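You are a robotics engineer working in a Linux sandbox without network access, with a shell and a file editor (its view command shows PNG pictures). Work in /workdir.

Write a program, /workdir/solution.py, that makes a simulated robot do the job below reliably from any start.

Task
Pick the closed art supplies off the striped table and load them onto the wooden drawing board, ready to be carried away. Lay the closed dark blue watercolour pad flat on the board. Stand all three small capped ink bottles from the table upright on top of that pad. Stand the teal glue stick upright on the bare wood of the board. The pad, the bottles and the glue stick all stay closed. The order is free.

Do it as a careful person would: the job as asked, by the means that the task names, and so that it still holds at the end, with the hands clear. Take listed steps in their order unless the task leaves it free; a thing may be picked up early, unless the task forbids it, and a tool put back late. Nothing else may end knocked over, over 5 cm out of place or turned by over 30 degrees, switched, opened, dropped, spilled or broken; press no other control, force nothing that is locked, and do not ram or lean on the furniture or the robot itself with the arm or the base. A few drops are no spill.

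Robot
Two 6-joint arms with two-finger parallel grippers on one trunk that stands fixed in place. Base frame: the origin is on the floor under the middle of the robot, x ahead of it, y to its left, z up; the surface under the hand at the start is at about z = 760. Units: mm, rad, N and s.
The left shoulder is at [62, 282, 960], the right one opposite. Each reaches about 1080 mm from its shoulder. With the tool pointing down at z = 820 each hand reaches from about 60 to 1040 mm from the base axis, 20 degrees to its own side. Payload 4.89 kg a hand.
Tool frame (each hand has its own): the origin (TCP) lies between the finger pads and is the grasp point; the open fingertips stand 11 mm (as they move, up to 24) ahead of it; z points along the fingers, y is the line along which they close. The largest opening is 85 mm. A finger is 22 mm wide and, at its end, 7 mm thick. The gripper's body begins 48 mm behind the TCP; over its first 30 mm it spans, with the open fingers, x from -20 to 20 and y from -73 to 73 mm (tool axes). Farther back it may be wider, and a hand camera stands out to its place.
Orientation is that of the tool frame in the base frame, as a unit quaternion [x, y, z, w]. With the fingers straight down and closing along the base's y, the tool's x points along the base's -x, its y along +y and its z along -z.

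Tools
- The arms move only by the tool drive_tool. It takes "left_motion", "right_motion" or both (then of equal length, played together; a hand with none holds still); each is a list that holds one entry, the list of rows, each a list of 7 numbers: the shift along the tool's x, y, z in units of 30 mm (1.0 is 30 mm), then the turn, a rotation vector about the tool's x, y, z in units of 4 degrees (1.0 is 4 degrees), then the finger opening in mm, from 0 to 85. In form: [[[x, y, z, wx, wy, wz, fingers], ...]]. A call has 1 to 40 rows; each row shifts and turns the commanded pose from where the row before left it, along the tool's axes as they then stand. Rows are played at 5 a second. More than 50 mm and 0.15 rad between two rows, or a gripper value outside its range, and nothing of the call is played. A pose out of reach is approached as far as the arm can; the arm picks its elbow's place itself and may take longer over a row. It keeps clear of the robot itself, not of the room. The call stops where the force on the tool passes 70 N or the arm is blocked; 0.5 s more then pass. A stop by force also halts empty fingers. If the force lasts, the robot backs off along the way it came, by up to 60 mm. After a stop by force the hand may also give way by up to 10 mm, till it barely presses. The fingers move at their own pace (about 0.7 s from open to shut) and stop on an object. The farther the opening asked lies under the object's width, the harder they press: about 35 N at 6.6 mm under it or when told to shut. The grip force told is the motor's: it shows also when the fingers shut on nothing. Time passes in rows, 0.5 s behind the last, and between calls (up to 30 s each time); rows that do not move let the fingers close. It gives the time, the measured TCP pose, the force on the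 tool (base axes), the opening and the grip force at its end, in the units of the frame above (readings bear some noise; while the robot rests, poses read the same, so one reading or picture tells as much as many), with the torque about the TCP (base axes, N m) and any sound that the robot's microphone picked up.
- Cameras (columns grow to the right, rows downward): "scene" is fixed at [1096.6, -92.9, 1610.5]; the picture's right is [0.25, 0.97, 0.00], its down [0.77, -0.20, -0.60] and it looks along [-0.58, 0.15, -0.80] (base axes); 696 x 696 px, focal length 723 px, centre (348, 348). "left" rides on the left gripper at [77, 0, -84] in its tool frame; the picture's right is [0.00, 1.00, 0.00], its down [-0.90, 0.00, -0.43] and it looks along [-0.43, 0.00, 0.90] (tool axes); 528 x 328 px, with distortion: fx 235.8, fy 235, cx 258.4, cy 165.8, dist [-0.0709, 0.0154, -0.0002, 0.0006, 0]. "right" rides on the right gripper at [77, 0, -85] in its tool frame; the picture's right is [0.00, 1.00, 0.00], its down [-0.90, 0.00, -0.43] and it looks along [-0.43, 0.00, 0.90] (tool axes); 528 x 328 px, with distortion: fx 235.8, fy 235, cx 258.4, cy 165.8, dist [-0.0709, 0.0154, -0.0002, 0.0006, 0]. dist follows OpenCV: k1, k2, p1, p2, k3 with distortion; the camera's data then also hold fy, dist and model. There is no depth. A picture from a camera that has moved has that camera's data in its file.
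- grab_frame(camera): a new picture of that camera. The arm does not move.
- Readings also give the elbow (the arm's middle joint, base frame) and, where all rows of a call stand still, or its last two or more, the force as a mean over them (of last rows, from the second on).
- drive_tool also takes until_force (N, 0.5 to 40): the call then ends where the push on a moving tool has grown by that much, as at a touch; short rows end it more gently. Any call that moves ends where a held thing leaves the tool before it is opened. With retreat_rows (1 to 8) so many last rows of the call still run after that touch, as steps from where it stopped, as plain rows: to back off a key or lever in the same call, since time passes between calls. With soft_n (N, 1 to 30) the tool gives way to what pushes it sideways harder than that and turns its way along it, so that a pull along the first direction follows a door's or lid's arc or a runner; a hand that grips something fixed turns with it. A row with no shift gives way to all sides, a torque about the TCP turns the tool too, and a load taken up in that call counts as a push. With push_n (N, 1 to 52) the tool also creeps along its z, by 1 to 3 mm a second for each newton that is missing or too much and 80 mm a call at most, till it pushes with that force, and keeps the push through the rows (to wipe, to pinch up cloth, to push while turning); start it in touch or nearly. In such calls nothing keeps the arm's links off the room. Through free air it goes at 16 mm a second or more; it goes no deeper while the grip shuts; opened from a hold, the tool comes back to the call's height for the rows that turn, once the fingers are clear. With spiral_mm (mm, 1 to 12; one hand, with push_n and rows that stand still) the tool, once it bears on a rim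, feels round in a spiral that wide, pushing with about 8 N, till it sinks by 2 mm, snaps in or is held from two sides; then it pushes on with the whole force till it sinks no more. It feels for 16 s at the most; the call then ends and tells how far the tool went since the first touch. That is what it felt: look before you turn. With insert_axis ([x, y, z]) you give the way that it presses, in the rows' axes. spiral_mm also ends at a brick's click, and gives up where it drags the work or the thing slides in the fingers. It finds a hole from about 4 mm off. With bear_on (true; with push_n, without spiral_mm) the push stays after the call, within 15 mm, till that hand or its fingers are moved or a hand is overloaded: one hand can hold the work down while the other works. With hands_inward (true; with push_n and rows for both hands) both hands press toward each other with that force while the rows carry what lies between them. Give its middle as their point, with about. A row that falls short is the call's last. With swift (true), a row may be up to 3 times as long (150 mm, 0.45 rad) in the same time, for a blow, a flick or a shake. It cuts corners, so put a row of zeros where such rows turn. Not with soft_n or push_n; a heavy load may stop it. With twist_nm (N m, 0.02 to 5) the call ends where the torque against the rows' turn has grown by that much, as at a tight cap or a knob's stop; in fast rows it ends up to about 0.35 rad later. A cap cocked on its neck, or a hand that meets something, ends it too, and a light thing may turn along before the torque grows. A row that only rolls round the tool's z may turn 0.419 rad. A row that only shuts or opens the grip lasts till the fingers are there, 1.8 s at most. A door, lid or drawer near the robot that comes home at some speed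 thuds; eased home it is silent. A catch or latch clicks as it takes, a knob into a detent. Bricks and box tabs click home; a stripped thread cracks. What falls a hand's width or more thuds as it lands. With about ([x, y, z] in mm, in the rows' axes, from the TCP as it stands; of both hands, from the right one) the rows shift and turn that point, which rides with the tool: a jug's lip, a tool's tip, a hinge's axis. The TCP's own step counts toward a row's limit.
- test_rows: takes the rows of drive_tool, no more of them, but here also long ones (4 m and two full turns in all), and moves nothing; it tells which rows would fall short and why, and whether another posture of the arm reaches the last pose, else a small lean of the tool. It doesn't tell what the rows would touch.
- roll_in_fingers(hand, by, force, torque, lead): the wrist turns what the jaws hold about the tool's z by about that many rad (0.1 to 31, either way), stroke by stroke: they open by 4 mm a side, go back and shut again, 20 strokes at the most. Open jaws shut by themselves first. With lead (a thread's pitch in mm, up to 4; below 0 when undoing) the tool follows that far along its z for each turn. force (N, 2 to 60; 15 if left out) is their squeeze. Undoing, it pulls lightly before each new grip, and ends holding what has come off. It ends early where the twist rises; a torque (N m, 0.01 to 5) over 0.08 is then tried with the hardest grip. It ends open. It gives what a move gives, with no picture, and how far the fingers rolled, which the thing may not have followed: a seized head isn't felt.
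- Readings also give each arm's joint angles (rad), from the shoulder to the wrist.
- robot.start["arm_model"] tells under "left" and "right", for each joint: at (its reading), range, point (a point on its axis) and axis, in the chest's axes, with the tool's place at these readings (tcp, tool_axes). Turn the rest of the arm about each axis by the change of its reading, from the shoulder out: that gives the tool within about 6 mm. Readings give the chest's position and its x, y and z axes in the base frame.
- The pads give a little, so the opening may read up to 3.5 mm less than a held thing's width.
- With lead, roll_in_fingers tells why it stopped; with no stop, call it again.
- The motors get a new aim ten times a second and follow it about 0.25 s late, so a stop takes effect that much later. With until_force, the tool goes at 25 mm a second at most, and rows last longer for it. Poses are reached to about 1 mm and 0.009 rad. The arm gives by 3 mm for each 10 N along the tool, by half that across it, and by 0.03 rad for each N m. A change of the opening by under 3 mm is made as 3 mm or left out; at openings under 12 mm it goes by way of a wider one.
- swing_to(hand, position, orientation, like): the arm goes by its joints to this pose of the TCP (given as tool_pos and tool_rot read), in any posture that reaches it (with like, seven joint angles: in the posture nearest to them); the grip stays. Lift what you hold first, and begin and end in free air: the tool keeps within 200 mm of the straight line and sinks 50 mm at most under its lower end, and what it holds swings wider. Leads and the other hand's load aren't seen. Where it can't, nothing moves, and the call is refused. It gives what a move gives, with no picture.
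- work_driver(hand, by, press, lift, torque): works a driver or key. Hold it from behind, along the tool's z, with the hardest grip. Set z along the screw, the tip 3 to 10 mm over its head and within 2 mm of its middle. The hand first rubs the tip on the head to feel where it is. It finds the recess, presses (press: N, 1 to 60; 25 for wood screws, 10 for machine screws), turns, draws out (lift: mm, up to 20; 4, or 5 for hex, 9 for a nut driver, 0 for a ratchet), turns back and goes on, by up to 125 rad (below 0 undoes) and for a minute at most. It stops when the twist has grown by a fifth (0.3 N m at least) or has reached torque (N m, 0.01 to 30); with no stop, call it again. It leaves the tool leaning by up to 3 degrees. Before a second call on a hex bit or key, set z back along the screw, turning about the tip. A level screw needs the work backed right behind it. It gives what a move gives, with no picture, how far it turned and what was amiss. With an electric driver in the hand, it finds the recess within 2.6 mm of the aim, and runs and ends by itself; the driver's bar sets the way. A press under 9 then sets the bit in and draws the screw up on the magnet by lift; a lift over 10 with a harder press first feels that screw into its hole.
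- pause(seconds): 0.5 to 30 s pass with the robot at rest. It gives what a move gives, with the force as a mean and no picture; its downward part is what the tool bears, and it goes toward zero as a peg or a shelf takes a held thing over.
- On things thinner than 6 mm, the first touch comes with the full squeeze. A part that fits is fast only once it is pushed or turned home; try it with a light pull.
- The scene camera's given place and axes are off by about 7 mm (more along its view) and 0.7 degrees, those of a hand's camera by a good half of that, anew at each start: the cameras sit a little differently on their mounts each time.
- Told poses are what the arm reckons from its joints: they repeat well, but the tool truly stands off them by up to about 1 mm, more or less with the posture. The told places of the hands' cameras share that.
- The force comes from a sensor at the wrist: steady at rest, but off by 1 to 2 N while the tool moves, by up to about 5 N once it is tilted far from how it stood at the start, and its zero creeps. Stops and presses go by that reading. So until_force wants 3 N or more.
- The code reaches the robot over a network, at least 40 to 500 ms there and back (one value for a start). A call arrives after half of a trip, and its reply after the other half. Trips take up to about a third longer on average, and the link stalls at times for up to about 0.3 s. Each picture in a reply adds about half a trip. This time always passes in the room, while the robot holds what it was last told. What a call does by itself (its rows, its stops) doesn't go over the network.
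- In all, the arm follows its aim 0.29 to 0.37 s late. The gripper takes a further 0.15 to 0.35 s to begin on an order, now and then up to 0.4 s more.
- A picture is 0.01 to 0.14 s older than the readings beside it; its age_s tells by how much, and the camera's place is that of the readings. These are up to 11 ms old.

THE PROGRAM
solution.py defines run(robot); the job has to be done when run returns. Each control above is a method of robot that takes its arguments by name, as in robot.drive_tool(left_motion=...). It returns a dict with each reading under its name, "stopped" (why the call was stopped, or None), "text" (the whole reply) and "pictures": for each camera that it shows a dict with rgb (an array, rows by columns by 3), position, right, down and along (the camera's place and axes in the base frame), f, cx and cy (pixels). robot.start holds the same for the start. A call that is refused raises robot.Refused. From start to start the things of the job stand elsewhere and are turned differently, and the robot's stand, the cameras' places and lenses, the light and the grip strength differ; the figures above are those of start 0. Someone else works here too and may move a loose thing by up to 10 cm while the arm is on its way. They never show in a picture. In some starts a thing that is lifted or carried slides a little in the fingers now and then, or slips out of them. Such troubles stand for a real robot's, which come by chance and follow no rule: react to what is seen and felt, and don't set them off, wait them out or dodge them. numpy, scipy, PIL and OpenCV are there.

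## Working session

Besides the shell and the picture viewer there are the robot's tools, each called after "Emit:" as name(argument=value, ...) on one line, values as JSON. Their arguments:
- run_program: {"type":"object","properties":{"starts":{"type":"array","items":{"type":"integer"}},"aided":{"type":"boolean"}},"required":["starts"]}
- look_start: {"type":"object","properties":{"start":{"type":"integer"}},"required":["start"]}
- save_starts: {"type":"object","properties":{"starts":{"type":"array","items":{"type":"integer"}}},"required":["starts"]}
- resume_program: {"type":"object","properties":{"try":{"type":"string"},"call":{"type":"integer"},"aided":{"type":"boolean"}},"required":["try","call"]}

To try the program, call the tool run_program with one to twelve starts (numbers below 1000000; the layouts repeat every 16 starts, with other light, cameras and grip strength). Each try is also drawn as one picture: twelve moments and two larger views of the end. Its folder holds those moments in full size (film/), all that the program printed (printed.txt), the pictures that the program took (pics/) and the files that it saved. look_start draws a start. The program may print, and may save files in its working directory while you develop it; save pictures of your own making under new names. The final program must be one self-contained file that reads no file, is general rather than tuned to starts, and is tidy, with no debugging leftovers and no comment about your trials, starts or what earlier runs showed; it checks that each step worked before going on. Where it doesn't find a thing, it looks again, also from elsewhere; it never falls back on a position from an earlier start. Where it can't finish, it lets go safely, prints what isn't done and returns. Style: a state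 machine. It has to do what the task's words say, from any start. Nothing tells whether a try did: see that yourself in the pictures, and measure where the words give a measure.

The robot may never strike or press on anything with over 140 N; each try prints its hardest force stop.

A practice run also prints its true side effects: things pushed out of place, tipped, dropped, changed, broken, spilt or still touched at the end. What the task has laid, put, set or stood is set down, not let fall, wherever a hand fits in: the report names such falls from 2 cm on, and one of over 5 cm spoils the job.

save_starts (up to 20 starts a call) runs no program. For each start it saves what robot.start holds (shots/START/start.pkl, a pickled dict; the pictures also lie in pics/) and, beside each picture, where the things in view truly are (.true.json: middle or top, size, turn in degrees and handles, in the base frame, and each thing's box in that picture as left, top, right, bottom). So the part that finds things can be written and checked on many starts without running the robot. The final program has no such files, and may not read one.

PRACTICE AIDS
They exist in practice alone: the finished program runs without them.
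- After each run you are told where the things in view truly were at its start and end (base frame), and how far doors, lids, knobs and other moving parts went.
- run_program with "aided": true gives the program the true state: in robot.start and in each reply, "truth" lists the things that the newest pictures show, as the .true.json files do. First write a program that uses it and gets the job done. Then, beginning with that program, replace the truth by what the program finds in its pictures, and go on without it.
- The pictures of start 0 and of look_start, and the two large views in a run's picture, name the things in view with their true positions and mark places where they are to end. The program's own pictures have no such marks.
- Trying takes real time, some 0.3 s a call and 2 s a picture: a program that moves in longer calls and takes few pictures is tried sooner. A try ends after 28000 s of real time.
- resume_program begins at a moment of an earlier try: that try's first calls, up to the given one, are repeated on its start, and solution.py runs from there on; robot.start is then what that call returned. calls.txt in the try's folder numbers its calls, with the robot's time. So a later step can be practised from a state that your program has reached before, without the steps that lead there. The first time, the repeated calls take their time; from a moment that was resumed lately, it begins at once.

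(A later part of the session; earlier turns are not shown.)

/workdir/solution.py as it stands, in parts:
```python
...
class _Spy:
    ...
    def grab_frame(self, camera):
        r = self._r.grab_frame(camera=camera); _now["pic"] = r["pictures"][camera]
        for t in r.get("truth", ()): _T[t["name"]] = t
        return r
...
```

```bash
cd /workdir; cat dev/p_see.py
```

```text
# ---------------------------------------------------------------- seeing

TABLE_AREA = (250.0, 1250.0, -760.0, 800.0)
SURE_FIT, LEAST_FIT, CLOSE_FIT = 0.55, 0.43, 0.35


def station(left, right):
    """Viewing poses for both hands, each given as x, y, z and the heading in degrees."""
    return {hand: Pose(np.array(pose[:3], float), pose[3] * DEG) for hand, pose in zip(HANDS, (left, right))}


STATIONS = (station((680, 230, 1100, 180), (680, -190, 1100, 180)),
            station((830, 330, 1060, 180), (780, -70, 1060, 180)),
            station((480, 370, 1100, 180), (480, -200, 1100, 180)))
SIDE_STATIONS = (station((700, 480, 1080, 90), (660, -130, 1080, 100)),
                 station((680, 130, 1080, 260), (660, -400, 1080, 270)))


def ramp(value, zero, one):
    return np.clip((value - zero) / (one - zero), 0, 1)


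def tones(rgb):
    """Each pixel's warmth (red over blue), greenness and brightness."""
    smooth = cv2.GaussianBlur(np.asarray(rgb, np.float32), (0, 0), 0.8) + 4
    red, green, blue = np.moveaxis(np.log(smooth), 2, 0)
    return red - blue, green - (red + blue) / 2, smooth.mean(axis=2)


def wood_brightness(warm, light):
    wooden = (warm > 0.42) & (warm < 1.1)
    return float(np.percentile(light[wooden] if wooden.mean() > 0.03 else light, 75))


def white_balance(rgb):
    """A camera's colour cast and the brightness of pale wood, from a wide view of the table and the paper on it."""
    warm, green, light = tones(rgb)
    cast = np.percentile(warm, 75) - 0.68
    wood = wood_brightness(warm - cast, light)
    paper = (np.abs(warm - cast) < 0.2) & (light > 1.25 * wood) & (np.max(rgb, axis=2) < 250)
    if paper.mean() > 0.005:
        return np.median(warm[paper]), np.median(green[paper]), wood
    return cast, np.percentile(green, 85) - 0.11, wood


def colour_maps(rgb, balance):
    """How much each pixel looks like each material, from 0 to 1."""
    warm, green, light = tones(rgb)
    warm, green = warm - balance[0], green - balance[1]
    light = light / np.clip(wood_brightness(warm, light), 0.85 * balance[2], 1.15 * balance[2])
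    cold, grey = ramp(warm, -0.12, -0.34) * ramp(light, 1.35, 1.1), ramp(np.abs(green), 0.14, 0.08)
    wood = ramp(warm, 0.3, 0.38) * ramp(green, -0.16, -0.11) * ramp(light, 0.3, 0.44)
    blue = cold * ramp(green, 0.18, 0.1)
    black = grey * ramp(np.abs(warm - 0.07), 0.42, 0.25) * ramp(light, 0.72, 0.56)
    white = grey * ramp(np.abs(warm - 0.08), 0.28, 0.18) * ramp(light, 0.45, 0.6)
    maps = {"blue": blue,
            "black": black,
            "red": cv2.erode(ramp(cv2.GaussianBlur(green, (0, 0), 1.0), -0.06, -0.1) * (warm > 0.4), np.ones((7, 7))),
            "teal": cold * ramp(green, 0.12, 0.2),
            "green": ramp(green, 0.14, 0.22) * ramp(light, 0.55, 0.42) * ramp(warm, -0.24, -0.08),
            "white": white,
            "shaded white": white * ramp(light, 1.5, 1.3),
            "object": (1 - wood - blue) * ramp(light, 1.4, 1.2),
            "board": wood * ramp(light, 0.72, 0.88) * (1 - 0.5 * ramp(warm, 0.5, 0.6)) + 0.5 * (blue + black),
            "table": cv2.erode(ramp(cv2.GaussianBlur(warm, (0, 0), 1.5), 0.5, 0.56), np.ones((5, 5))),
            "stripe": cv2.GaussianBlur(ramp(green, 0.0, 0.1), (0, 0), 2)}
    return {name: layer.astype(np.float32) for name, layer in maps.items()}


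class View:
    """A hand camera's picture as colour maps, and which pixels the robot's own hand leaves free."""

    def __init__(self, hand, picture, balance, mount, own_balls):
        self.hand = hand
        self.told = np.array([picture[key] for key in ("position", "right", "down", "along")], float)
        self.remount(mount)
        self.focal = np.array([picture["f"], picture.get("fy", picture["f"])])
        self.middle = np.array([picture["cx"], picture["cy"]])
        self.distortion = picture.get("dist", (0,) * 5)
        self.maps = colour_maps(picture["rgb"], balance)
        self.free = np.ones_like(self.maps["blue"])
        self.free[-22:] = 0
        for ball in own_balls:
            ray = ball[:3] - self.position
            if ray @ self.axes[2] > ball[3] + 15:
                self.hide(circle(ball[:3], ray / np.linalg.norm(ray), ball[3] + 5))

    def remount(self, mount):
        """Corrects the camera's told place by a shift and a turn in its own axes."""
        self.position = self.told[0] + mount[:3] @ self.told[1:]
        self.axes = Rotation.from_rotvec(mount[3:]).as_matrix() @ self.told[1:]

    def project(self, points):
        local = (points - self.position) @ self.axes.T
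        slope = local[..., :2] / np.maximum(local[..., 2:], 1.0)
        r2 = np.minimum(np.sum(slope ** 2, axis=-1, keepdims=True), 2.5)
        k1, k2, _, _, k3 = self.distortion
        pixels = self.middle + self.focal * slope * (1 + r2 * (k1 + r2 * (k2 + r2 * k3)))
        return np.clip(pixels, -1000, 1500).astype(np.float32)

    def hide(self, points):
        cv2.fillConvexPoly(self.free, cv2.convexHull(self.project(points)).round().astype(np.int32), 0)

    def leave_out(self, things):
        for thing in things:
            self.hide(np.vstack(thing.rims(3)))

    def nearness(self, points):
        return (400 / np.linalg.norm(points - self.position, axis=-1)) ** 3

    def sample(self, colour, points):
        """The colour at a grid of points, and how much each sample counts."""
        pixels = self.project(points)
        value, free = (cv2.remap(layer, pixels, None, cv2.INTER_LINEAR) for layer in (self.maps[colour], self.free))
        return value, free * self.nearness(points)

    def match(self, thing):
        """How well a round thing's outline fits the colours, at most 1, and the share of it that is in sight."""
        parts = thing.kind.parts
        outlines = self.project(np.vstack([thing.rims(-1), thing.rims(5)]))
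        low = np.maximum(np.min(outlines, axis=(0, 1)), 0).astype(int)
        high = np.minimum(np.max(outlines, axis=(0, 1)) + 2, self.free.shape[::-1]).astype(int)
        if np.any(high - low < 4):
            return 0.0, 0.0
        window = np.s_[low[1]:high[1], low[0]:high[0]]
        hulls = [cv2.convexHull(outline - low.astype(np.float32)) for outline in outlines]
        shapes = [cv2.fillConvexPoly(np.zeros(high[::-1] - low[::-1], np.uint8), (hull * 16).astype(np.int32), 255,
                                     cv2.LINE_AA, 4) / np.float32(255) for hull in hulls]
        layers = [self.maps["shaded white" if colour == "white" and thing.upright else colour][window]
                  for *_, colour in parts]
        free, covered, inside, seen = self.free[window], 0, [], []
        nearest_first = range(len(parts))[::-1 if (self.position - thing.centre) @ thing.axis > 0 else 1]
        for k in nearest_first:
            shown = shapes[k] * (1 - covered) * free
            covered = np.maximum(covered, shapes[k])
            inside.append(np.sum(shown * layers[k]))
            seen.append(np.sum(shown))
        halo = [shapes[len(parts) + k] * (1 - covered) * free for k in range(len(parts))]
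        around = np.sum(np.multiply(halo, layers))
        whole = cv2.contourArea(cv2.convexHull(np.vstack(hulls[:len(parts)])))
        return sum(inside) / (sum(seen) + 1) - around / (np.sum(halo) + 1), min(1.0, sum(seen) / whole)


def climb(score, start, steps, halvings=3):
    """A pattern search for the numbers that give the highest score."""
    best, value = np.array(start, float), score(start)
    for moves in (np.diag(steps) / 2 ** k for k in range(halvings + 1)):
        for _ in range(12):
            before = value
            for move in (*moves, *-moves):
                reached = score(best + move)
                if reached > value:
                    best, value = best + move, reached
            if value == before:
                break
    return best, value


def blend(views, colour, points):
    """The views' mean colour at a grid of points, and where any of them sees it."""
    samples = [view.sample(colour, points) for view in views]
    weight = sum(w for _, w in samples)
    return (sum(v * w for v, w in samples) / (weight + 1e-6)).astype(np.float32), weight > 0.02


def table_grid(z, step):
    x, y = np.meshgrid(np.arange(*TABLE_AREA[:2], step), np.arange(*TABLE_AREA[2:], step), indexing="ij")
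    return np.stack([x, y, np.full_like(x, z)], axis=-1)


def fit_mounts(views):
    """How each camera truly sits on its hand: the way in which all views agree on the table's stripes."""
    scale = np.tile([4.0] * 3 + [0.007] * 3, 2)
    grid = table_grid(TABLE_Z, 7.0)
    trust = np.array([np.prod(view.sample("table", grid), axis=0) > 0.1 for view in views])
    edgy = np.abs(blend(views, "stripe", grid)[0] - 0.5) < 0.4
    chosen = edgy & (trust.sum(axis=0) > 1)
    points, trust = grid[chosen][None], trust[:, chosen]

    def mounts(numbers):
        return dict(zip(HANDS, (numbers * scale).reshape(2, 6)))

    def mismatch(numbers):
        for view in views:
            view.remount(mounts(numbers)[view.hand])
        values = np.vstack([view.sample("stripe", points)[0] for view in views])
        return np.append((values - (values * trust).sum(axis=0) / trust.sum(axis=0))[trust], 0.1 * numbers)

    def slopes(numbers):
        return np.column_stack([(mismatch(numbers + d) - mismatch(numbers - d)) / 0.3 for d in 0.15 * np.eye(12)])

    if not chosen.any():
        return mounts(np.zeros(12))
    fit = least_squares(mismatch, np.zeros(12), slopes, bounds=(-4, 4), loss="soft_l1", f_scale=0.1, max_nfev=10)
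    return mounts(fit.x)


def fit_slab(views, colour, slab):
    """The nearby place where the slab's top covers most of its colour, and the share of the top that shows it."""
    along, across = (np.linspace(-size / 2 + 1, size / 2 - 1, 60) for size in slab.size[:2])

    def placed(numbers):
        return Slab(flat(numbers, slab.centre[2]), numbers[2], slab.size)

    def evidence(numbers):
        value, seen = blend(views, colour, placed(numbers).point(along[:, None, None], across[None, :, None]))
        return (2 * value - 1) * seen, seen

    best, _ = climb(lambda n: evidence(n)[0].sum(), [*slab.centre[:2], slab.yaw], [4, 4, 6 / slab.size[0]])
    signs, seen = evidence(best)
    return placed(best), (1 + signs.sum() / max(seen.sum(), 150)) / 2


def find_slab(views, colour, size, floor):
    """The best place on the whole table for a slab of this colour and size."""
    step = 6.0
    grid = table_grid(floor + size[2], step)
    value, seen = blend(views, colour, grid)
    evidence = np.where(seen, 2 * value - 1, -0.05).astype(np.float32)
    offsets = step * np.stack([*np.mgrid[-40:41, -40:41], np.zeros((81, 81))], axis=-1)
    best = -np.inf, None
    for yaw in np.arange(0, 180, 4) * DEG:
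        stamp = ramp(Slab(np.zeros(3), yaw, size).inset(offsets), -step / 2, step / 2).astype(np.float32)
        cover = cv2.filter2D(evidence, -1, stamp, borderType=cv2.BORDER_CONSTANT)
        if cover.max() > best[0]:
            best = cover.max(), Slab(flat(grid.reshape(-1, 3)[cover.argmax()], floor), yaw, size)
    return fit_slab(views, colour, best[1])


def round_score(views, thing):
    fits = np.array([view.match(thing) for view in views]).reshape(-1, 2)
    weights = fits[:, 1] * [view.nearness(thing.centre) for view in views]
    return fits[:, 0] @ weights / (weights.sum() + 0.1)


def lying(kind, middle, yaw):
    return Round(kind, middle + UP * kind.radius - unit(yaw) * kind.height / 2, unit(yaw))


def fit_round(views, thing, floor):
    """The nearby place, standing or lying as the thing does, where it fits the views best, and how well."""
    def placed(numbers):
        middle = flat(numbers, floor)
        return Round(thing.kind, middle) if thing.upright else lying(thing.kind, middle, numbers[2])

    views = [view for view in views if view.match(thing)[1] > 0.25]
    start = [*thing.centre[:2]] + [thing.yaw] * (not thing.upright)
    best, value = climb(lambda numbers: round_score(views, placed(numbers)), start, [4, 4, 0.2][:len(start)], 2)
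    return placed(best), value


def colour_peaks(views, colour, z, radius, count, backdrop=()):
    """The places at a height where discs of this colour stand out most, unless the backdrop views show them too."""
    step = 4.0
    grid = table_grid(z, step)
    value = blend(views, colour, grid)[0]
    if backdrop:
        value = np.maximum(value - cv2.dilate(blend(backdrop, colour, grid)[0], np.ones((3, 3))), 0)
    value = cv2.GaussianBlur(value, (0, 0), 0.6 * radius / step)
    value -= 0.7 * cv2.GaussianBlur(value, (0, 0), 2.5 * radius / step)
    peaks = (value == cv2.dilate(value, np.ones((7, 7)))) & (value > 0.15)
    return grid[peaks][np.argsort(-value[peaks])[:count]]


def colour_patches(views, colour, z, width):
    """The places at a height around which a square of this width is all of one colour."""
    grid = table_grid(z, 10.0)
    return grid[cv2.erode(blend(views, colour, grid)[0], np.ones((width // 10,) * 2)) > 0.7]


def find_rounds(views, backdrop, kind, scene):
    """The things of a kind, best fit first. Lying ones are sought where too few are clearly standing."""
    _, _, cap_radius, cap_colour = kind.parts[-1]
    appliance = colour_patches(views, "red", TABLE_Z + 50, 10) if kind is BOTTLE else []

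    def caps(height):
        peaks = colour_peaks(views, cap_colour, TABLE_Z + height, cap_radius, 4 + 2 * WANTED[kind], backdrop)
        return [peak for peak in peaks if all(apart(peak, point) > 90 for point in appliance)]

    fits = []
    for peak in caps(kind.height - 10):
        floor = scene.floor_at(peak)
        fits.append(fit_round(views, Round(kind, flat(peak, floor)), floor))
    if len(distinct(fits, SURE_FIT)) < WANTED[kind]:
        for peak in caps(kind.radius + 6):
            floor = scene.floor_at(peak)
            guesses = [lying(kind, flat(peak, floor) - 0.25 * kind.height * unit(yaw), yaw)
                       for yaw in np.arange(0, 360, 20) * DEG]
            fits.append(fit_round(views, max(guesses, key=lambda guess: round_score(views, guess)), floor))
    return distinct(fits, LEAST_FIT)[:WANTED[kind]]


def distinct(fits, least):
    things = []
    for thing, score in sorted(fits, key=lambda fit: -fit[1]):
        if score > least and all(apart(thing.centre, other.centre) > 37 for other in things):
            things.append(thing)
    return things


def read_scene(views, backdrop):
    board, board_fit = find_slab(views, "board", BOARD_SIZE, TABLE_Z)
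    pad, pad_fit = find_slab(views, "blue", PAD_SIZE, TABLE_Z)
    if board.inset(pad.centre) > 0:
        pad, pad_fit = fit_slab(views, "blue", replace(pad, centre=flat(pad.centre, board.top)))
    scene = Scene(board if board_fit > 0.68 else None, pad if pad_fit > 0.4 else None)
    scene.supplies = [thing for kind in WANTED for thing in find_rounds(views, backdrop, kind, scene)]
    scene.jars = [Round(JAR, flat(peak, TABLE_Z)) for peak in colour_peaks(views, "green", TABLE_Z + 30, 45, 2)]
    scene.bare_table = list(colour_patches(views, "table", TABLE_Z, 70)[::5])
    return scene


class Eyes:
    """Takes the hand cameras' pictures, corrected for each camera's colour cast and mounting."""

    def __init__(self, robot, arms):
        self.robot, self.arms = robot, arms
        self.balance = {}
        self.backdrop = []
        self.mount = dict.fromkeys(HANDS, np.zeros(6))

    def look(self, hand, without=()):
        picture = self.robot.grab_frame(camera=hand)["pictures"][hand]
        if hand not in self.balance:
            self.balance[hand] = white_balance(picture["rgb"])
        own_balls = hand_balls(self.arms.pose(hand), self.arms.width(hand))
        view = View(hand, picture, self.balance[hand], self.mount[hand], own_balls)
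        view.leave_out(without)
        return view

    def look_from(self, stations):
        views = []
        for poses in stations:
            self.arms.move_both(poses, step=45)
            views += [self.look(hand) for hand in HANDS]
        return views

    def calibrate(self, views):
        self.mount = fit_mounts(views)
        for view in views:
            view.remount(self.mount[view.hand])

    def read(self, views):
        """The scene in these views. The first ones that show every supply are kept, without those, as the backdrop."""
        scene = read_scene(views, self.backdrop[:len(views)])
        if scene.all_found() and not self.backdrop:
            self.backdrop = views
            for view in views:
                view.leave_out(scene.supplies)
        return scene
```

```bash
cd /workdir; cat dev/p_plan.py; cat dev/p_dbg.py; cat dev/w6.py
```

```text
# ---------------------------------------------------------------- planning: the pad

TRAVEL_Z = TABLE_Z + 200
MIN_ROOM = 6.0
PAD_ROOM = 10.0
PAD_LEAN = 5 * DEG
BACK_OF_TABLE = 900.0
HANDY_PLACE = (640.0, 0.0)


@dataclass
class PadHold:
    """The pad pressed between both hands at its short ends, the left hand on the `axis` side.

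    `slant` is how much higher than the middle of the pad's underside the left hand is, and the right one lower.
    """
    centre: np.ndarray
    axis: float
    jaws: float
    slant: float = 0.0

    @property
    def pad(self):
        return Slab(self.centre, self.axis, PAD_SIZE)

    def hands(self, gap, lift=0.0):
        """The poses with the fingertips `gap` off the ends and just above the pad's underside."""
        tip, c, s = tip_reach(self.jaws), np.cos(PAD_LEAN), np.sin(PAD_LEAN)
        out = (PAD_SIZE[0] / 2 + gap + 11 * c + tip * s) * unit(self.axis) + self.slant * UP
        middle = self.centre + UP * (lift + 1.5 + tip * c + 11 * s)
        return {"left": Pose(middle + out, self.axis, PAD_LEAN),
                "right": Pose(middle - out, self.axis + np.pi, PAD_LEAN)}

    def clearance(self, gap, lift, things):
        poses = self.hands(gap, lift)
        room = min(pose_clearance(hand, poses[hand], self.jaws, things) for hand in HANDS)
        if room > -np.inf and gap_between(*(arm_balls(hand, poses[hand]) for hand in HANDS)) < 25:
            return -np.inf
        return room

    def pad_clearance(self, things):
        gaps = [-self.pad.inset(thing.balls()[:, :3]).max() - thing.kind.radius for thing in things]
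        return min(gaps, default=np.inf)


@dataclass
class PadMove:
    """The hands go down `gap` off the pad at `start`, carry it along `way` and lay it at `end`."""
    start: PadHold
    gap: float
    way: list
    end: PadHold


def axis_choices(yaw):
    """The ways along a pad that put the left hand at one end and the right hand at the other."""
    axes = [yaw % np.pi + k * np.pi for k in (-1, 0, 1)]
    return sorted((a for a in axes if -25 * DEG < a < 185 * DEG), key=lambda a: abs(a - 75 * DEG))


def resting_hold(pad, board, axis, jaws, gap):
    """The hold in which each hand's fingertips stay just above what is under them, table or board."""
    floors = []
    for hand in HANDS:
        tips = [Slab(pad.centre, axis, PAD_SIZE).point(SIDE[hand] * (PAD_SIZE[0] / 2 + out), side * (jaws / 2 + 7))
                for out in (0, gap + 22) for side in (-1, 1)]
        floors.append(board.top if board.inset(tips).max() > -3 else TABLE_Z)
    return PadHold(flat(pad.centre, np.mean(floors)), axis, jaws, (floors[0] - floors[1]) / 2)


def plan_pad_grip(pad, board, things):
    """How to hold the pad and the gap to go down at; low on its ends where the board leaves room for that."""
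    grips = [(resting_hold(pad, board, axis, jaws, gap), gap)
             for gap in (14, 9) for jaws in (72, 55) for axis in axis_choices(pad.yaw)]
    for hold, gap in sorted(grips, key=lambda grip: grip[0].centre[2]):
        if hold.pad_clearance(things) > PAD_ROOM and all(hold.clearance(out, lift, things) > PAD_ROOM
                                                         for out in (0, gap) for lift in (0, 20, 50, 120)):
            return hold, gap
    return None


def pad_places(board, jaws, things):
    """Where the pad may go, best first: square on the board, well inside it, where both arms reach easily."""
    places = []
    for turn, (length, width) in ((0, PAD_SIZE[:2]), (np.pi / 2, PAD_SIZE[1::-1])):
        room_along, room_across = (BOARD_SIZE[0] - length) / 2 - 28, (BOARD_SIZE[1] - width) / 2 - 28
        for axis, along, across in product(axis_choices(board.yaw + turn), np.linspace(-room_along, room_along, 5),
                                           np.linspace(-room_across, room_across, 3)):
            hold = PadHold(board.point(along, across), axis, jaws)
            places.append((0.7 * hold.centre[1] + abs(hold.centre[0] - min(board.centre[0], 620))
                           + 120 * abs(axis - 90 * DEG) + 0.9 * abs(across) + 0.8 * (room_along - abs(along)), hold))
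    return (hold for _, hold in sorted(places, key=lambda place: place[0])
            if hold.pad_clearance(things) > 25 and all(hold.clearance(12, lift, things) > 12 for lift in (0, 40, 110)))


def plan_pad_carry(start, end, things):
    """A low, level way for the pad that starts and ends gently, as a list of holds."""
    count = int(max(apart(start.centre, end.centre) / 10, abs(end.axis - start.axis) / 0.05, 4))
    shares = np.cumsum(np.minimum(np.minimum(np.arange(count + 3), np.arange(count + 3, 0, -1)), 3))
    least = min(14, start.clearance(0, 0, things) - 1, start.pad_clearance(things) - 1)
    for height, bow in product((24, 45), (0, -50, 50, -100, 100)):
        way = [replace(start, axis=start.axis + s * (end.axis - start.axis),
                       centre=flat(start.centre + s * (end.centre - start.centre) + bow * np.sin(np.pi * s) * unit(0),
                                   TABLE_Z + height)) for s in shares / shares[-1]]
        if all(hold.centre[0] > min(start.centre[0], end.centre[0]) - 30
               and min(hold.pad_clearance(things), hold.clearance(0, 0, things)) > least for hold in way[2::2]):
            return way
    return None


def plan_pad_move(pad, board, things):
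    grip = plan_pad_grip(pad, board, things)
    for end in islice(pad_places(board, grip[0].jaws, things), 6) if grip else ():
        way = plan_pad_carry(grip[0], end, things)
        if way:
            return PadMove(*grip, way, replace(end, slant=grip[0].slant))
    return None


# ---------------------------------------------------------------- planning: bottles and glue stick

@dataclass
class Transfer:
    """One hand takes a round thing at `grip`, carries it along `way` and stands it up at `release`."""
    hand: str
    thing: Round
    grip: Pose
    release: Pose
    way: list = None

    def held(self, pose):
        """The thing as it is held when the hand is in this pose."""
        turn = pose.axes @ self.grip.axes.T
        return Round(self.thing.kind, pose.pos + turn @ (self.thing.foot - self.grip.pos), turn @ self.thing.axis)


def jaws_for(kind):
    return 2 * kind.radius + 30


def approach(pose, back=75):
    """The pose from which the fingers slide in around a thing."""
    return pose.shifted(back * (UP - pose.axes[:, 2]) / np.linalg.norm(UP - pose.axes[:, 2]))


def headings(hand, point):
    return bearing(hand, point) + np.arange(30, 331, 15) * DEG


def grip_poses(hand, thing, lean):
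    """Grips with this lean: from any side if the thing stands, else across it and leaning toward its cap."""
    point, plane = thing.foot + thing.axis * thing.kind.grip_height, bearing(hand, thing.foot)
    if thing.upright:
        return [Pose(point, heading, lean) for heading in headings(hand, point)]
    tips_under = tip_reach(2 * thing.kind.radius) * np.cos(lean) + 11 * abs(np.sin(lean)) + 2
    poses = [Pose(point, plane + (thing.yaw + turn - plane) % (2 * np.pi), lean * np.cos(turn)) for turn in (0, np.pi)]
    return [pose.shifted(-pose.axes[:, 2] * max(0, tips_under - thing.kind.radius) / np.cos(lean)) for pose in poses]


def release_poses(hand, thing, grip, spot, stand):
    """The poses in which the thing, gripped like this, stands on the spot, or lies there with its cap to the robot."""
    centre, axis = grip.axes.T @ (thing.centre - grip.pos), grip.axes.T @ thing.axis
    lean, height = (np.arctan2(-axis[0], -axis[2]), thing.kind.height / 2) if stand else (grip.lean, thing.kind.radius)
    poses = [Pose(spot + height * UP, heading, lean) for heading in headings(hand, spot)]
    return [pose.shifted(-pose.axes @ centre) for pose in poses if stand or pose.axes[0] @ axis < -0.6]


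def pose_cost(hand, pose, opening, things, floor):
    """Low for a pose that is roomy all the way down and easy for the arm; infinite where it won't do."""
    bulky = hand_balls(pose, opening)[-7:]
    room = 30.0 if np.min(bulky[:, 2] - bulky[:, 3]) > floor + 16 else 0.0
    for stage in (pose, approach(pose, 25), approach(pose), approach(pose).at_height(TRAVEL_Z)):
        room = min(room, pose_clearance(hand, stage, opening, things))
        if room < MIN_ROOM:
            return np.inf
    return (400 / room + 6 * abs(pose.heading - bearing(hand, pose.pos) - np.pi) + 40 * abs(pose.lean)
            + apart(pose.pos, shoulder(hand)) / 100)


def ranked_grips(thing, leans, things, misses):
    """The best grip for each hand and lean as (cost, hand, pose), leaving out those that missed before."""
    grips = []
    for hand, lean in product(HANDS, np.array(leans) * DEG):
        poses = [pose for pose in grip_poses(hand, thing, lean)
                 if not any(apart(pose.pos, miss.pos) < 12 and abs(wrap(pose.heading - miss.heading, np.pi)) < 0.5
                            and abs(pose.lean - miss.lean) < 0.3 for miss in misses)]
        costs = [(pose_cost(hand, pose, jaws_for(thing.kind), things, thing.floor), hand, pose) for pose in poses]
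        grips += sorted(costs, key=lambda grip: grip[0])[:1 if thing.upright else 2]
    return sorted((grip for grip in grips if grip[0] < np.inf), key=lambda grip: grip[0])


def plan_carry(transfer, scene):
    """The lowest way, straight or bent, on which the held thing and the arm keep clear of everything."""
    thing, things = transfer.thing, scene.obstacles(but=transfer.thing)
    goal = transfer.held(transfer.release)
    sideways = unit(np.arctan2(*(goal.foot - thing.foot)[1::-1]) + np.pi / 2)
    least = min(13, clearance(thing.balls(), things), clearance(goal.balls(), things)) - 1

    def is_clear(pose):
        held = transfer.held(pose).balls()
        return (pose.pos[0] > min(transfer.grip.pos[0], transfer.release.pos[0]) - 25
                and clearance(held, things) > least and held[:, 2].min() - held[0, 3] > scene.floor_at(pose.pos)
                and pose_clearance(transfer.hand, pose, 2 * thing.kind.radius, things) > MIN_ROOM)

    heights, bows = TABLE_Z + np.array([36, 50, 80, 100, 140]), (0, 50, -50, 100, -100, 160, -160)
    for z, share, bow in product(heights, (0.5, 0.2, 0.8), bows):
        first, last = transfer.grip.shifted(UP * (z - thing.floor)), transfer.release.shifted(UP * (z - goal.floor))
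        way = [first, first.toward(last, share).shifted(bow * sideways), last]
        if all(map(is_clear, polyline(way, 12))):
            return way
    return None


def plan_transfer(thing, spots, scene, misses, stand=True):
    """A way to stand the thing on one of the spots, the earlier the better, or else to lay it there.

    Clear glass is not detected, so at the back of the table the hand keeps to the thing's near side where it can.
    """
    things, opening = scene.obstacles(but=thing), jaws_for(thing.kind)
    leans = (0, 15, 25, 35, 45) if thing.upright else (35, 44, 52) if stand else (0, 20, -20, -35)
    behind = Slab(flat(thing.centre + 88 * unit(0), TABLE_Z), 0.0, (100, 300, 115))
    for extra in ([behind], []) if thing.centre[0] > BACK_OF_TABLE else ([],):
        grips = ranked_grips(thing, leans, things + extra, misses)
        for spot, (_, hand, grip) in product(spots, grips[:12]):
            releases = [(pose_cost(hand, pose, opening - 8, things, spot[2]), pose)
                        for pose in release_poses(hand, thing, grip, spot, stand)]
            cost, release = min(releases, key=lambda option: option[0])
            transfer = Transfer(hand, thing, grip, release)
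            transfer.way = cost < np.inf and plan_carry(transfer, scene)
            if transfer.way:
                return transfer
    return None


def free_spots(spots, thing, scene, room):
    others, least = scene.obstacles(but=thing), thing.kind.radius + room
    return [spot for spot in spots if all(other.distance(spot + 20 * UP) > least for other in others)]


def goal_spots(thing, scene):
    """Where a thing may end. The pad is filled in a zigzag from its far end, which keeps the way to it open."""
    pad, board = scene.pad, scene.board
    if thing.kind is BOTTLE:
        spots = [pad.point(along, across) for along in (-52, 0, 52) for across in (-26, 26)]
        return sorted(free_spots(spots, thing, scene, 18) or free_spots(spots, thing, scene, 7),
                      key=lambda spot: -apart(spot, thing.foot))
    spots = [board.point(along, across) for along in np.linspace(-140, 140, 9) for across in np.linspace(-95, 95, 7)]
    spots = [spot for spot in free_spots(spots, thing, scene, 30) if pad.inset(spot) < -45]
    return sorted(spots, key=lambda spot: apart(spot, thing.foot) / 2 - min(-pad.inset(spot), 90)
                  - min(board.inset(spot), 65))[:8:2]


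def parking_spots(thing, scene, near):
    """Bare places close to a point, off the table's near edge and out of the way that the pad still has to go."""
    lane = [] if scene.pad_is_laid() else np.linspace(scene.pad.centre, scene.board.centre, 12)
    near_edge = min((spot[0] for spot in scene.bare_table), default=0.0)
    spots = [spot for spot in scene.bare_table
             if spot[0] > near_edge + 50 and all(apart(spot, point) > 210 for point in lane)
             and all(slab.inset(spot) < -50 for slab in scene.slabs())]
    return sorted(free_spots(spots, thing, scene, 60), key=lambda spot: apart(spot, near))[:12:3]


def blockers(scene):
    """The supplies that may be in the pad's way, the likeliest first."""
    lane = np.linspace(scene.pad.centre, scene.board.centre, 12)
    close = [thing for thing in scene.supplies if min(apart(thing.centre, point) for point in lane) < 205]
    return sorted(close, key=lambda thing: (not plan_pad_move(scene.pad, scene.board, scene.obstacles(but=thing)),
                                            apart(thing.centre, scene.pad.centre)))


def next_moves(scene, misses):
    """Plans for what is best done next, in order of preference; None for each that can't be planned."""
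    if not (scene.pad and scene.board):
        return
    if not scene.pad_is_laid():
        yield plan_pad_move(scene.pad, scene.board, scene.obstacles())
        for thing in blockers(scene):
            yield plan_transfer(thing, parking_spots(thing, scene, thing.centre), scene, misses)
        return
    waiting = sorted((thing for thing in scene.supplies if not scene.is_placed(thing)),
                     key=lambda thing: (thing.upright, thing.kind is GLUE, apart(thing.centre, scene.pad.centre)))
    for thing in waiting:
        spots = goal_spots(thing, scene) if thing.upright else parking_spots(thing, scene, thing.centre)
        yield plan_transfer(thing, spots, scene, misses)
    for thing in waiting:
        yield plan_transfer(thing, parking_spots(thing, scene, HANDY_PLACE), scene, misses, stand=thing.upright)


# ---- development logging (not part of the final program)
import pickle, functools, traceback
log = functools.partial(print, file=open("log.txt", "w"), flush=True)
np.set_printoptions(precision=1, suppress=True, linewidth=200)
_data, _now, _T = [], {"state": ""}, {}
_step, _look, _play, _fr, _fs, _distinct, _run, _read = Job.step, Eyes.look, Arms.play, fit_round, fit_slab, distinct, run, read_scene
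def _short(t): return f"{t.kind.name[0]}{t.centre.round().astype(int).tolist()}{'' if t.upright else 'L%d' % (t.yaw / DEG)}"
def step(self, state):
    _now["state"] = state.name; _now["job"] = self
    new = _step(self, state)
    a = self.arms; p = self.plan
    if state is State.DECIDE and isinstance(p, PadMove) and new is State.REACH_PAD:
        log("PLAN pad", p.start.centre, round(p.start.axis / DEG), "j", p.start.jaws, "g", p.gap, "slant", p.start.slant, "z", p.way[0].centre[2], "->", p.end.centre, round(p.end.axis / DEG))
    elif state is State.DECIDE and new is State.REACH:
        log("PLAN", p.hand, _short(p.thing), "h/l", round(p.grip.heading / DEG), round(p.grip.lean / DEG), "->", p.held(p.release).foot, round(p.release.heading / DEG), round(p.release.lean / DEG), "z", round(p.way[0].pos[2]))
    elif state in (State.GRIP_PAD, State.CARRY_PAD, State.LAY_PAD):
        log(" ", state.name, ">", new.name, "gap %.1f" % apart(a.pose("left").pos, a.pose("right").pos), a.force("left"), a.force("right"))
    elif state in (State.GRIP, State.CARRY, State.SET_DOWN, State.PUT_BACK):
        log(" ", state.name, ">", new.name, "w", a.width(p.hand), "gf", a.reading[p.hand + "_grip_force"], "dz %.1f" % (a.pose(p.hand).pos[2] - p.release.pos[2]) if state is State.SET_DOWN else "")
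    elif state in (State.REACH, State.REACH_PAD) and new in (State.LEAVE, State.LEAVE_PAD):
        log("  ABORT", state.name)
    elif state in (State.SURVEY, State.CALIBRATE):
        s = self.scene
        log(state.name, "t=%d" % a.reading["time"], *[(q.centre.round().astype(int).tolist(), round(q.yaw / DEG)) if q else None for q in (s.pad, s.board)], *map(_short, s.supplies), *_now["sc"])
        if state is State.CALIBRATE: log("  mounts", *[m * [1, 1, 1, 57, 57, 57] for m in self.eyes.mount.values()], [np.round(b, 2).tolist() for b in self.eyes.balance.values()])
    return new
class _Spy:
    def __init__(self, robot): self._r = robot
    def __getattr__(self, k): return getattr(self._r, k)
    def grab_frame(self, camera):
        r = self._r.grab_frame(camera=camera); _now["pic"] = r["pictures"][camera]
        for t in r.get("truth", ()): _T[t["name"]] = t
        return r
    def drive_tool(self, **k):
        r = self._r.drive_tool(**k)
        if r["stopped"] and _now["state"] != "SET_DOWN": log("    STOP", _now["state"], r["time"], r["stopped"][:150])
        for l in r["text"].split("\n"):
            if "sound" in l or "heard" in l: log("    SOUND", _now["state"], l[:150])
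        return r
def look(self, hand, without=()):
    v = _look(self, hand, without)
    j = _now["job"]
    _data.append(dict(tag=_now["state"], cam=hand, pic=dict(_now["pic"]), known=dict(_T), mount=self.mount[hand], balance=self.balance[hand],
                      without=[(t.kind.name, t.foot.copy(), t.axis.copy()) for t in without],
                      reading={k: v for k, v in self.arms.reading.items() if k not in ("pictures", "truth", "text")}))
    return v
def fit_round(views, thing, floor):
    r = _fr(views, thing, floor)
    if _now["state"] not in ("SURVEY", "CALIBRATE"): log("    round", _now["state"], "%.2f" % r[1], (r[0].centre - thing.centre)[:2])
    return r
def fit_slab(views, colour, slab):
    r = _fs(views, colour, slab)
    if _now["state"] not in ("SURVEY", "CALIBRATE"): log("    slab", _now["state"], colour, "%.2f" % r[1], (r[0].centre - slab.centre)[:2], "%.1f" % ((r[0].yaw - slab.yaw) / DEG))
    return r
def distinct(fits, least):
    if least == LEAST_FIT:
        o = []
        for t, s in sorted(fits, key=lambda f: -f[1]):
            if all(apart(t.centre, q.centre) > 37 for q, _ in o): o.append((t, s))
        if o: _now["sc"].append("[" + " ".join(f"{s:.2f}{'' if t.upright else 'L'}" for t, s in o[:WANTED[t.kind] + 1]) + "]")
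    return _distinct(fits, least)
def read_scene(views, backdrop):
    _now["sc"] = []
    return _read(views, backdrop)
Job.step, Eyes.look = step, look
def run(robot):
    try:
        _run(_Spy(robot))
    except Exception:
        log(traceback.format_exc()); raise
    finally:
        pickle.dump(_data, open("data.pkl", "wb"))
exec(open('w0.py').read())
import json,os,sys
def pics(run):
    out=[]
    for f in sorted(os.listdir(f'/workdir/runs/{run}/pics')):
        if f.endswith('.json') and 'true' not in f and 'scene' not in f and not f.startswith('000'):
            p=json.load(open(f'/workdir/runs/{run}/pics/{f}')); p['rgb']=cv2.imread(f'/workdir/runs/{run}/pics/{f[:-5]}.png')[...,::-1].copy()
            y=np.array(p['right']); h=np.arctan2(y[1],y[0])+np.pi/2
            al=np.array(p['along']); lean=np.arctan2(-al@unit(h),-al[2])-np.arctan2(.43,.9)
            P=Pose(np.zeros(3),h,lean); P.pos=np.array(p['position'])-P.axes@[77,0,-84.5]
            out.append((int(f[:3]),f[4:-5],p,P))
    return out
def surveys(ps):
    S=[];
    for n,h,p,P in ps:
        st=[k for k,s in enumerate(STATIONS+SIDE_STATIONS) if np.linalg.norm(s[h].pos-P.pos)<12]
        if st:
            if st[0]==0 and h=='left': S.append([])
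            S[-1].append((n,h,p,P))
    return S
def setup(run):
    ps=pics(run); S=surveys(ps); bal={h:white_balance(p['rgb']) for n,h,p,P in S[0][:2]}
    mk=lambda x,m,w=85:View(x[1],x[2],bal[x[1]],m[x[1]],hand_balls(x[3],w))
    m=fit_mounts([mk(x,dict.fromkeys(HANDS,np.zeros(6))) for x in S[0]])
    return ps,S,(lambda x,w=85:mk(x,m,w))
if __name__=='__main__':
  for run in sys.argv[1:]:
    ps,S,V=setup(run); E=Eyes(None,None); print(run)
    for s in S:
        vs=[V(x) for x in s]; b,bf=find_slab(vs,'board',BOARD_SIZE,TABLE_Z); sc=E.read(vs)
        print(s[0][0],len(s),'board',b.centre[:2].round(),round(b.yaw/DEG),'%.2f'%bf,'pad',sc.pad and (sc.pad.centre.round(),round(sc.pad.yaw/DEG)),*[f"{t.kind.name[0]}{t.centre.round().astype(int).tolist()}{'' if t.upright else 'L'}" for t in sc.supplies])
```

```bash
cd /workdir; ls runs | tail -30; ls runs/025_start420002; sed -n 95,200p runs/025_start420002/calls.txt | cut -c1-220
```

```text
021_start242
021_start244
021_start250
021_start255
022_start611
022_start612
022_start613
022_start615
022_start618
022_start620
022_start622
022_start634
023_start648
023_start650
024_start648
025_start400000
025_start410001
025_start420002
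025_start430003
025_start440004
025_start450005
025_start460006
025_start470007
025_start480008
025_start490009
025_start500010
025_start510011
026_start420002
026_start490009
026_start500010
calls.txt
film
film.png
pics
printed.txt
solution.py
95 183.6 s drive_tool
96 183.9 s grab_frame
97 184.3 s grab_frame
98 187.2 s drive_tool
99 187.5 s grab_frame
100 187.9 s grab_frame
101 192.3 s drive_tool
102 192.6 s grab_frame
103 197.0 s drive_tool
104 197.2 s grab_frame
105 200.1 s drive_tool
106 202.6 s drive_tool
107 208.1 s drive_tool
108 208.3 s grab_frame
109 213.7 s drive_tool
110 215.7 s drive_tool
111 217.7 s drive_tool
112 219.6 s drive_tool
113 221.0 s drive_tool
114 224.1 s drive_tool
115 224.4 s grab_frame
116 224.8 s grab_frame
117 227.1 s drive_tool
118 227.4 s grab_frame
119 227.9 s grab_frame
120 231.7 s drive_tool
121 231.9 s grab_frame
122 232.4 s grab_frame
123 236.4 s drive_tool
124 236.8 s grab_frame
125 241.1 s drive_tool
126 241.4 s grab_frame
127 244.2 s drive_tool
128 245.6 s drive_tool
129 248.6 s drive_tool
130 252.6 s drive_tool
131 254.6 s drive_tool
132 256.5 s drive_tool
133 258.1 s drive_tool
134 262.2 s drive_tool
135 262.6 s grab_frame
136 263.0 s grab_frame
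137 265.1 s drive_tool
138 265.4 s grab_frame
139 265.8 s grab_frame
140 269.5 s drive_tool
141 269.8 s grab_frame
142 270.2 s grab_frame
143 274.4 s drive_tool
144 274.7 s grab_frame
145 279.2 s drive_tool
146 279.5 s grab_frame
147 282.3 s drive_tool
148 283.7 s drive_tool
149 285.9 s drive_tool
150 289.1 s drive_tool
151 291.1 s drive_tool
152 294.0 s drive_tool
153 295.4 s drive_tool
154 299.5 s drive_tool
155 299.7 s grab_frame
156 300.1 s grab_frame
157 302.3 s drive_tool
158 302.6 s grab_frame
159 303.0 s grab_frame
160 306.8 s drive_tool
161 307.0 s grab_frame
162 307.5 s grab_frame
163 312.2 s drive_tool
164 312.8 s grab_frame
165 317.2 s drive_tool
166 317.5 s grab_frame
167 320.6 s drive_tool
168 322.2 s drive_tool
169 324.1 s drive_tool
170 327.6 s drive_tool
171 329.4 s drive_tool
172 331.4 s drive_tool
173 332.9 s drive_tool
174 337.1 s drive_tool
175 337.3 s grab_frame
176 337.7 s grab_frame
177 339.9 s drive_tool
178 340.1 s grab_frame
179 340.6 s grab_frame
180 344.2 s drive_tool
181 344.5 s grab_frame
182 344.9 s grab_frame
183 350.8 s drive_tool
184 352.6 s drive_tool
185 354.1 s drive_tool
186 354.4 s grab_frame
187 354.9 s grab_frame
188 360.4 s drive_tool
189 360.7 s grab_frame
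190 361.2 s grab_frame
191 364.0 s drive_tool
192 365.5 s drive_tool
193 367.9 s drive_tool
194 369.4 s drive_tool
195 371.2 s drive_tool
196 373.6 s drive_tool
197 376.2 s drive_tool
198 378.0 s drive_tool
199 382.5 s drive_tool
200 382.8 s grab_frame
```

```bash
cd /workdir/dev; python w6.py 025_start420002 025_start490009 025_start500010 2>&1 | tail -40
```

```text
025_start420002
2 10 board [582. 290.] 0 0.92 pad (array([548., -50., 760.]), 103) i[700, 51, 792] i[679, -250, 792] i[569, -209, 792] g[853, 463, 808]
42 6 board [582. 290.] 0 0.77 pad (array([582., 287., 766.]), 90) i[700, 51, 792] i[570, -209, 792] i[680, -249, 792] g[854, 464, 808]
69 6 board [582. 290.] 0 0.77 pad (array([582., 287., 766.]), 90) i[571, -209, 792] i[680, -250, 792] i[558, 340, 810] g[854, 464, 808]
91 6 board [582. 290.] 0 0.77 pad (array([582., 287., 766.]), 90) i[571, -208, 792] i[558, 341, 810] i[679, -250, 792] g[854, 464, 808]
116 6 board [582. 289.] 0 0.77 pad (array([582., 287., 766.]), 90) i[613, 287, 810] i[558, 340, 810] i[679, -250, 792] g[853, 463, 808]
142 6 board [582. 294.] 0 0.79 pad (array([580., 335., 766.]), 84) i[608, 328, 810] i[665, -249, 792] i[559, 381, 810] g[854, 464, 808]
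165 6 board [582. 294.] 0 0.79 pad (array([580., 335., 766.]), 84) i[665, -249, 792] i[713, 513, 792] i[559, 381, 810] g[853, 463, 808]
188 6 board [586. 228.] 1 0.78 pad (array([584., 266., 766.]), 86) i[665, -249, 792] i[713, 513, 792] i[560, 380, 792] g[854, 464, 808]
210 6 board [586. 226.] 1 0.78 pad (array([582., 266., 766.]), 84) i[665, -249, 792] i[550, 482, 792] i[713, 513, 792] g[854, 464, 808]
237 6 board [586. 226.] 1 0.77 pad (array([587., 225., 766.]), 92) i[665, -249, 792] i[550, 482, 792] i[713, 513, 792] g[854, 464, 808]
260 6 board [587. 226.] 1 0.77 pad (array([586., 226., 766.]), 92) i[613, 175, 810] i[665, -249, 792] i[713, 513, 792] g[854, 464, 808]
282 6 board [586. 226.] 1 0.77 pad (array([586., 225., 766.]), 92) i[612, 175, 810] i[559, 227, 810] i[665, -249, 792] g[853, 463, 808]
303 6 board [586. 226.] 1 0.77 pad (array([587., 225., 766.]), 91) i[612, 175, 810] i[559, 227, 810] i[696, -154, 792] g[853, 463, 808]
325 6 board [586. 226.] 1 0.77 pad (array([587., 225., 766.]), 91) i[614, 279, 810] i[613, 175, 810] i[559, 227, 810] g[854, 464, 808]
347 6 board [586. 226.] 1 0.75 pad (array([587., 225., 766.]), 92) i[615, 279, 810] i[613, 175, 810] i[559, 227, 810] g[724, 327, 814]
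025_start490009
2 10 board [576. 183.] 2 0.92 pad (array([486., -63., 760.]), -1) i[650, 0, 792] i[629, -300, 792] i[519, -260, 792] g[829, 244, 808]
32 6 board [576. 184.] 2 0.95 pad (array([487., -63., 760.]), 0) i[650, 1, 792] i[629, -301, 792] i[518, -261, 792] g[828, 245, 808]
63 6 board [576. 184.] 2 0.79 pad (array([576., 182., 766.]), 93) i[650, 1, 792] i[629, -301, 792] i[521, -260, 792] g[829, 244, 808]
90 6 board [576. 184.] 2 0.88 pad (array([520., 332., 760.]), 95) i[644, -2, 792] i[628, -301, 792] i[518, -261, 792] g[828, 244, 808]
119 6 board [576. 184.] 2 0.79 pad (array([576., 181., 766.]), 92) i[644, -2, 792] i[629, -301, 792] i[518, -261, 792] g[829, 244, 808]
143 6 board [576. 184.] 2 0.79 pad (array([576., 180., 766.]), 92) i[549, 232, 810] i[629, -301, 792] i[522, -259, 792] g[829, 244, 808]
167 6 board [576. 184.] 2 0.78 pad (array([576., 181., 766.]), 92) i[600, 182, 810] i[549, 232, 810] i[629, -300, 792] g[829, 244, 808]
190 6 board [577. 184.] 2 0.78 pad (array([576., 180., 766.]), 92) i[600, 182, 810] i[549, 232, 810] i[553, 129, 810] g[829, 244, 808]
213 6 board [576. 184.] 2 0.76 pad (array([576., 181., 766.]), 92) i[600, 182, 810] i[549, 232, 810] i[553, 129, 810] g[714, 253, 814]
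025_start500010
2 10 board [580. 387.] 93 0.82 pad (array([560., -71., 760.]), 171) i[699, -2, 792] i[679, -303, 792] i[569, -262, 792] g[1068, 210, 808]
34 6 board [580. 387.] 93 0.80 pad (array([544.,  13., 760.]), 171) i[700, -2, 792] i[571, -262, 792] i[679, -303, 792] g[1068, 209, 808]
67 10 board [580. 387.] 93 0.70 pad (array([581., 322., 766.]), 92) i[699, -2, 792] i[680, -303, 792] i[569, -262, 792] g[1067, 210, 808]
100 6 board [580. 388.] 93 0.68 pad (array([580., 322., 766.]), 93) i[571, -262, 792] i[679, -303, 792] i[551, 371, 810] g[1067, 210, 808]
125 10 board [580. 387.] 93 0.70 pad (array([581., 322., 766.]), 92) i[604, 322, 810] i[680, -303, 792] i[552, 371, 810] g[1067, 210, 808]
155 10 board [580. 387.] 93 0.70 pad (array([581., 322., 766.]), 93) i[603, 322, 810] i[553, 267, 810] i[552, 371, 810] g[1067, 210, 808]
186 10 board [580. 387.] 93 0.67 pad (array([582., 322., 766.]), 92) i[604, 322, 810] i[553, 267, 810] i[552, 371, 810] g[638, 493, 808]
202 10 board [580. 387.] 93 0.67 pad (array([581., 322., 766.]), 93) i[603, 322, 810] i[552, 267, 810] i[552, 371, 810] g[638, 493, 808]
218 10 board [580. 387.] 93 0.67 pad (array([581., 323., 766.]), 93) i[603, 323, 810] i[553, 267, 810] i[552, 371, 810] g[638, 493, 808]
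235 10 board [580. 387.] 93 0.67 pad (array([582., 324., 766.]), 92) i[604, 322, 810] i[553, 267, 810] i[552, 371, 810] g[638, 493, 808]
```

```bash
cd /workdir; cat > dev/probe.py <<'EOF'
def run(robot):
    s = robot.start
    print(s.get("text", "")[:900])
    r = robot.grab_frame(camera="scene")
    for t in r.get("truth", ()):
        if any(k in t["name"] for k in ("pad", "board", "bottle", "glue")):
            print({k: v for k, v in t.items() if k in ("name", "middle", "top", "turn")})
EOF
cp dev/probe.py solution.py
```

```text
(no output)
```

Emit:
resume_program(try="025_start420002", call=149, aided=true)

```text
start 420002: the program ran to its end; ended at 286 s after 1 calls; force stops 0; side effects: ink blue is still touched; picture: runs/027_start420002/film.png
truly, at the start (base frame, mm): small watercolour block middle [547.0, -52.0, 765.0], turned 104.0 degrees; drawing board middle [581.0, 289.0, 763.0], turned 0.0 degrees; red ink bottle middle [570.0, -210.0, 791.0], turned -90.0 degrees; green ink bottle middle [680.0, -250.0, 791.0], turned -90.0 degrees; blue ink bottle middle [700.0, 50.0, 791.0], turned -90.0 degrees; glue stick middle [852.0, 463.0, 808.0], turned 36.0 degrees; lid middle [570.0, -210.0, 818.0], turned -90.0 degrees; lid middle [680.0, -250.0, 818.0], turned -90.0 degrees; lid middle [700.0, 50.0, 818.0], turned -90.0 degrees; small watercolour block cover middle [548.0, -52.0, 772.0], turned to -0.0 degrees (shut 0.0, open 180.0); mixing dish middle [795.0, -360.0, 767.0], turned -87.0 degrees; mixing flap middle [840.0, -165.0, 772.0], turned to 180.0 degrees (shut 0.0, open 180.0); paper towel middle [820.0, -95.0, 760.0], its own corners [[767.0, -14.0, 761.0], [740.0, -151.0, 760.0], [873.0, -177.0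, 760.0], [899.0, -39.0, 761.0]], 0% lying open; flower painting middle [893.0, 80.0, 761.0], its own corners [[814.0, 162.0, 762.0], [825.0, -7.0, 763.0], [970.0, 0.0, 762.0], [964.0, 165.0, 762.0]], 0% lying open
truly, at the end (base frame, mm): small watercolour block middle [578.0, 336.0, 771.0], turned 84.0 degrees; drawing board middle [581.0, 293.0, 763.0], turned 0.0 degrees; red ink bottle middle [712.0, 510.0, 791.0], turned -32.0 degrees; green ink bottle middle [666.0, -249.0, 791.0], turned -97.0 degrees; blue ink bottle middle [552.0, 514.0, 793.0], turned -48.0 degrees; glue stick middle [852.0, 463.0, 808.0], turned 36.0 degrees; lid middle [553.0, 518.0, 820.0], turned -48.0 degrees; lid middle [712.0, 510.0, 818.0], turned -32.0 degrees; small watercolour block cover middle [580.0, 336.0, 778.0], turned to -0.0 degrees (shut 0.0, open 180.0); blank sheet middle [825.0, 640.0, 760.0], its own corners [[745.0, 717.0, 761.0], [756.0, 552.0, 761.0], [906.0, 563.0, 761.0], [894.0, 727.0, 761.0]], 0% lying open; measuring jug middle [795.0, -590.0, 832.0], turned -98.0 degrees
truly, parts that move: small watercolour block cover turns from 0 (shut) to 180 (open) degrees: -0 at the start, -0 to -0 on the way, -0 at the end; mixing flap turns from 0 (shut) to 180 (open) degrees: 180 at the start, 180 to 180 on the way, 180 at the end
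time: 285.9
left_tool_pos: [552.9, 513.6, 826.8]
left_tool_rot: [-0.221, 0.975, 0.0, 0.001]
left_force: [0.1, -0.8, 0.8]
left_moment: [0.0, -0.01, 0.01]
left_grip_width: 38.1
left_grip_force: 8.5
left_joint angles: [-0.457, 0.304, 0.0, 2.126, 2.431, 1.571, -0.014]
left_elbow: [177.0, 470.1, 1365.8]
right_tool_pos: [451.1, -599.8, 1098.1]
right_tool_rot: [-0.002, 1.0, 0.002, 0.001]
right_force: [-0.6, -0.5, 1.0]
right_moment: [0.07, -0.08, 0.01]
right_grip_width: 85.3
right_grip_force: 0.0
right_joint angles: [-0.75, -0.192, 0.0, 1.857, 1.663, 1.567, -0.754]
right_elbow: [5.0, -359.8, 1377.0]
left joints allow a turn about the tool's z of: [2.967, -2.967]
chest position: [0.0, 0.1, 960.2]
chest axes: [[1.0, 0.0, 0.0], [0.0, 1.0, 0.0], [0.0, 0.0, 1.0]]
stopped in row 7 (left hand): the held thing left the tool; the commanded pose is now the measured one
{'name': 'drawing board'}
{'name': 'red ink bottle'}
{'name': 'green ink bottle'}
{'name': 'blue ink bottle'}
{'name': 'glue stick'}
```

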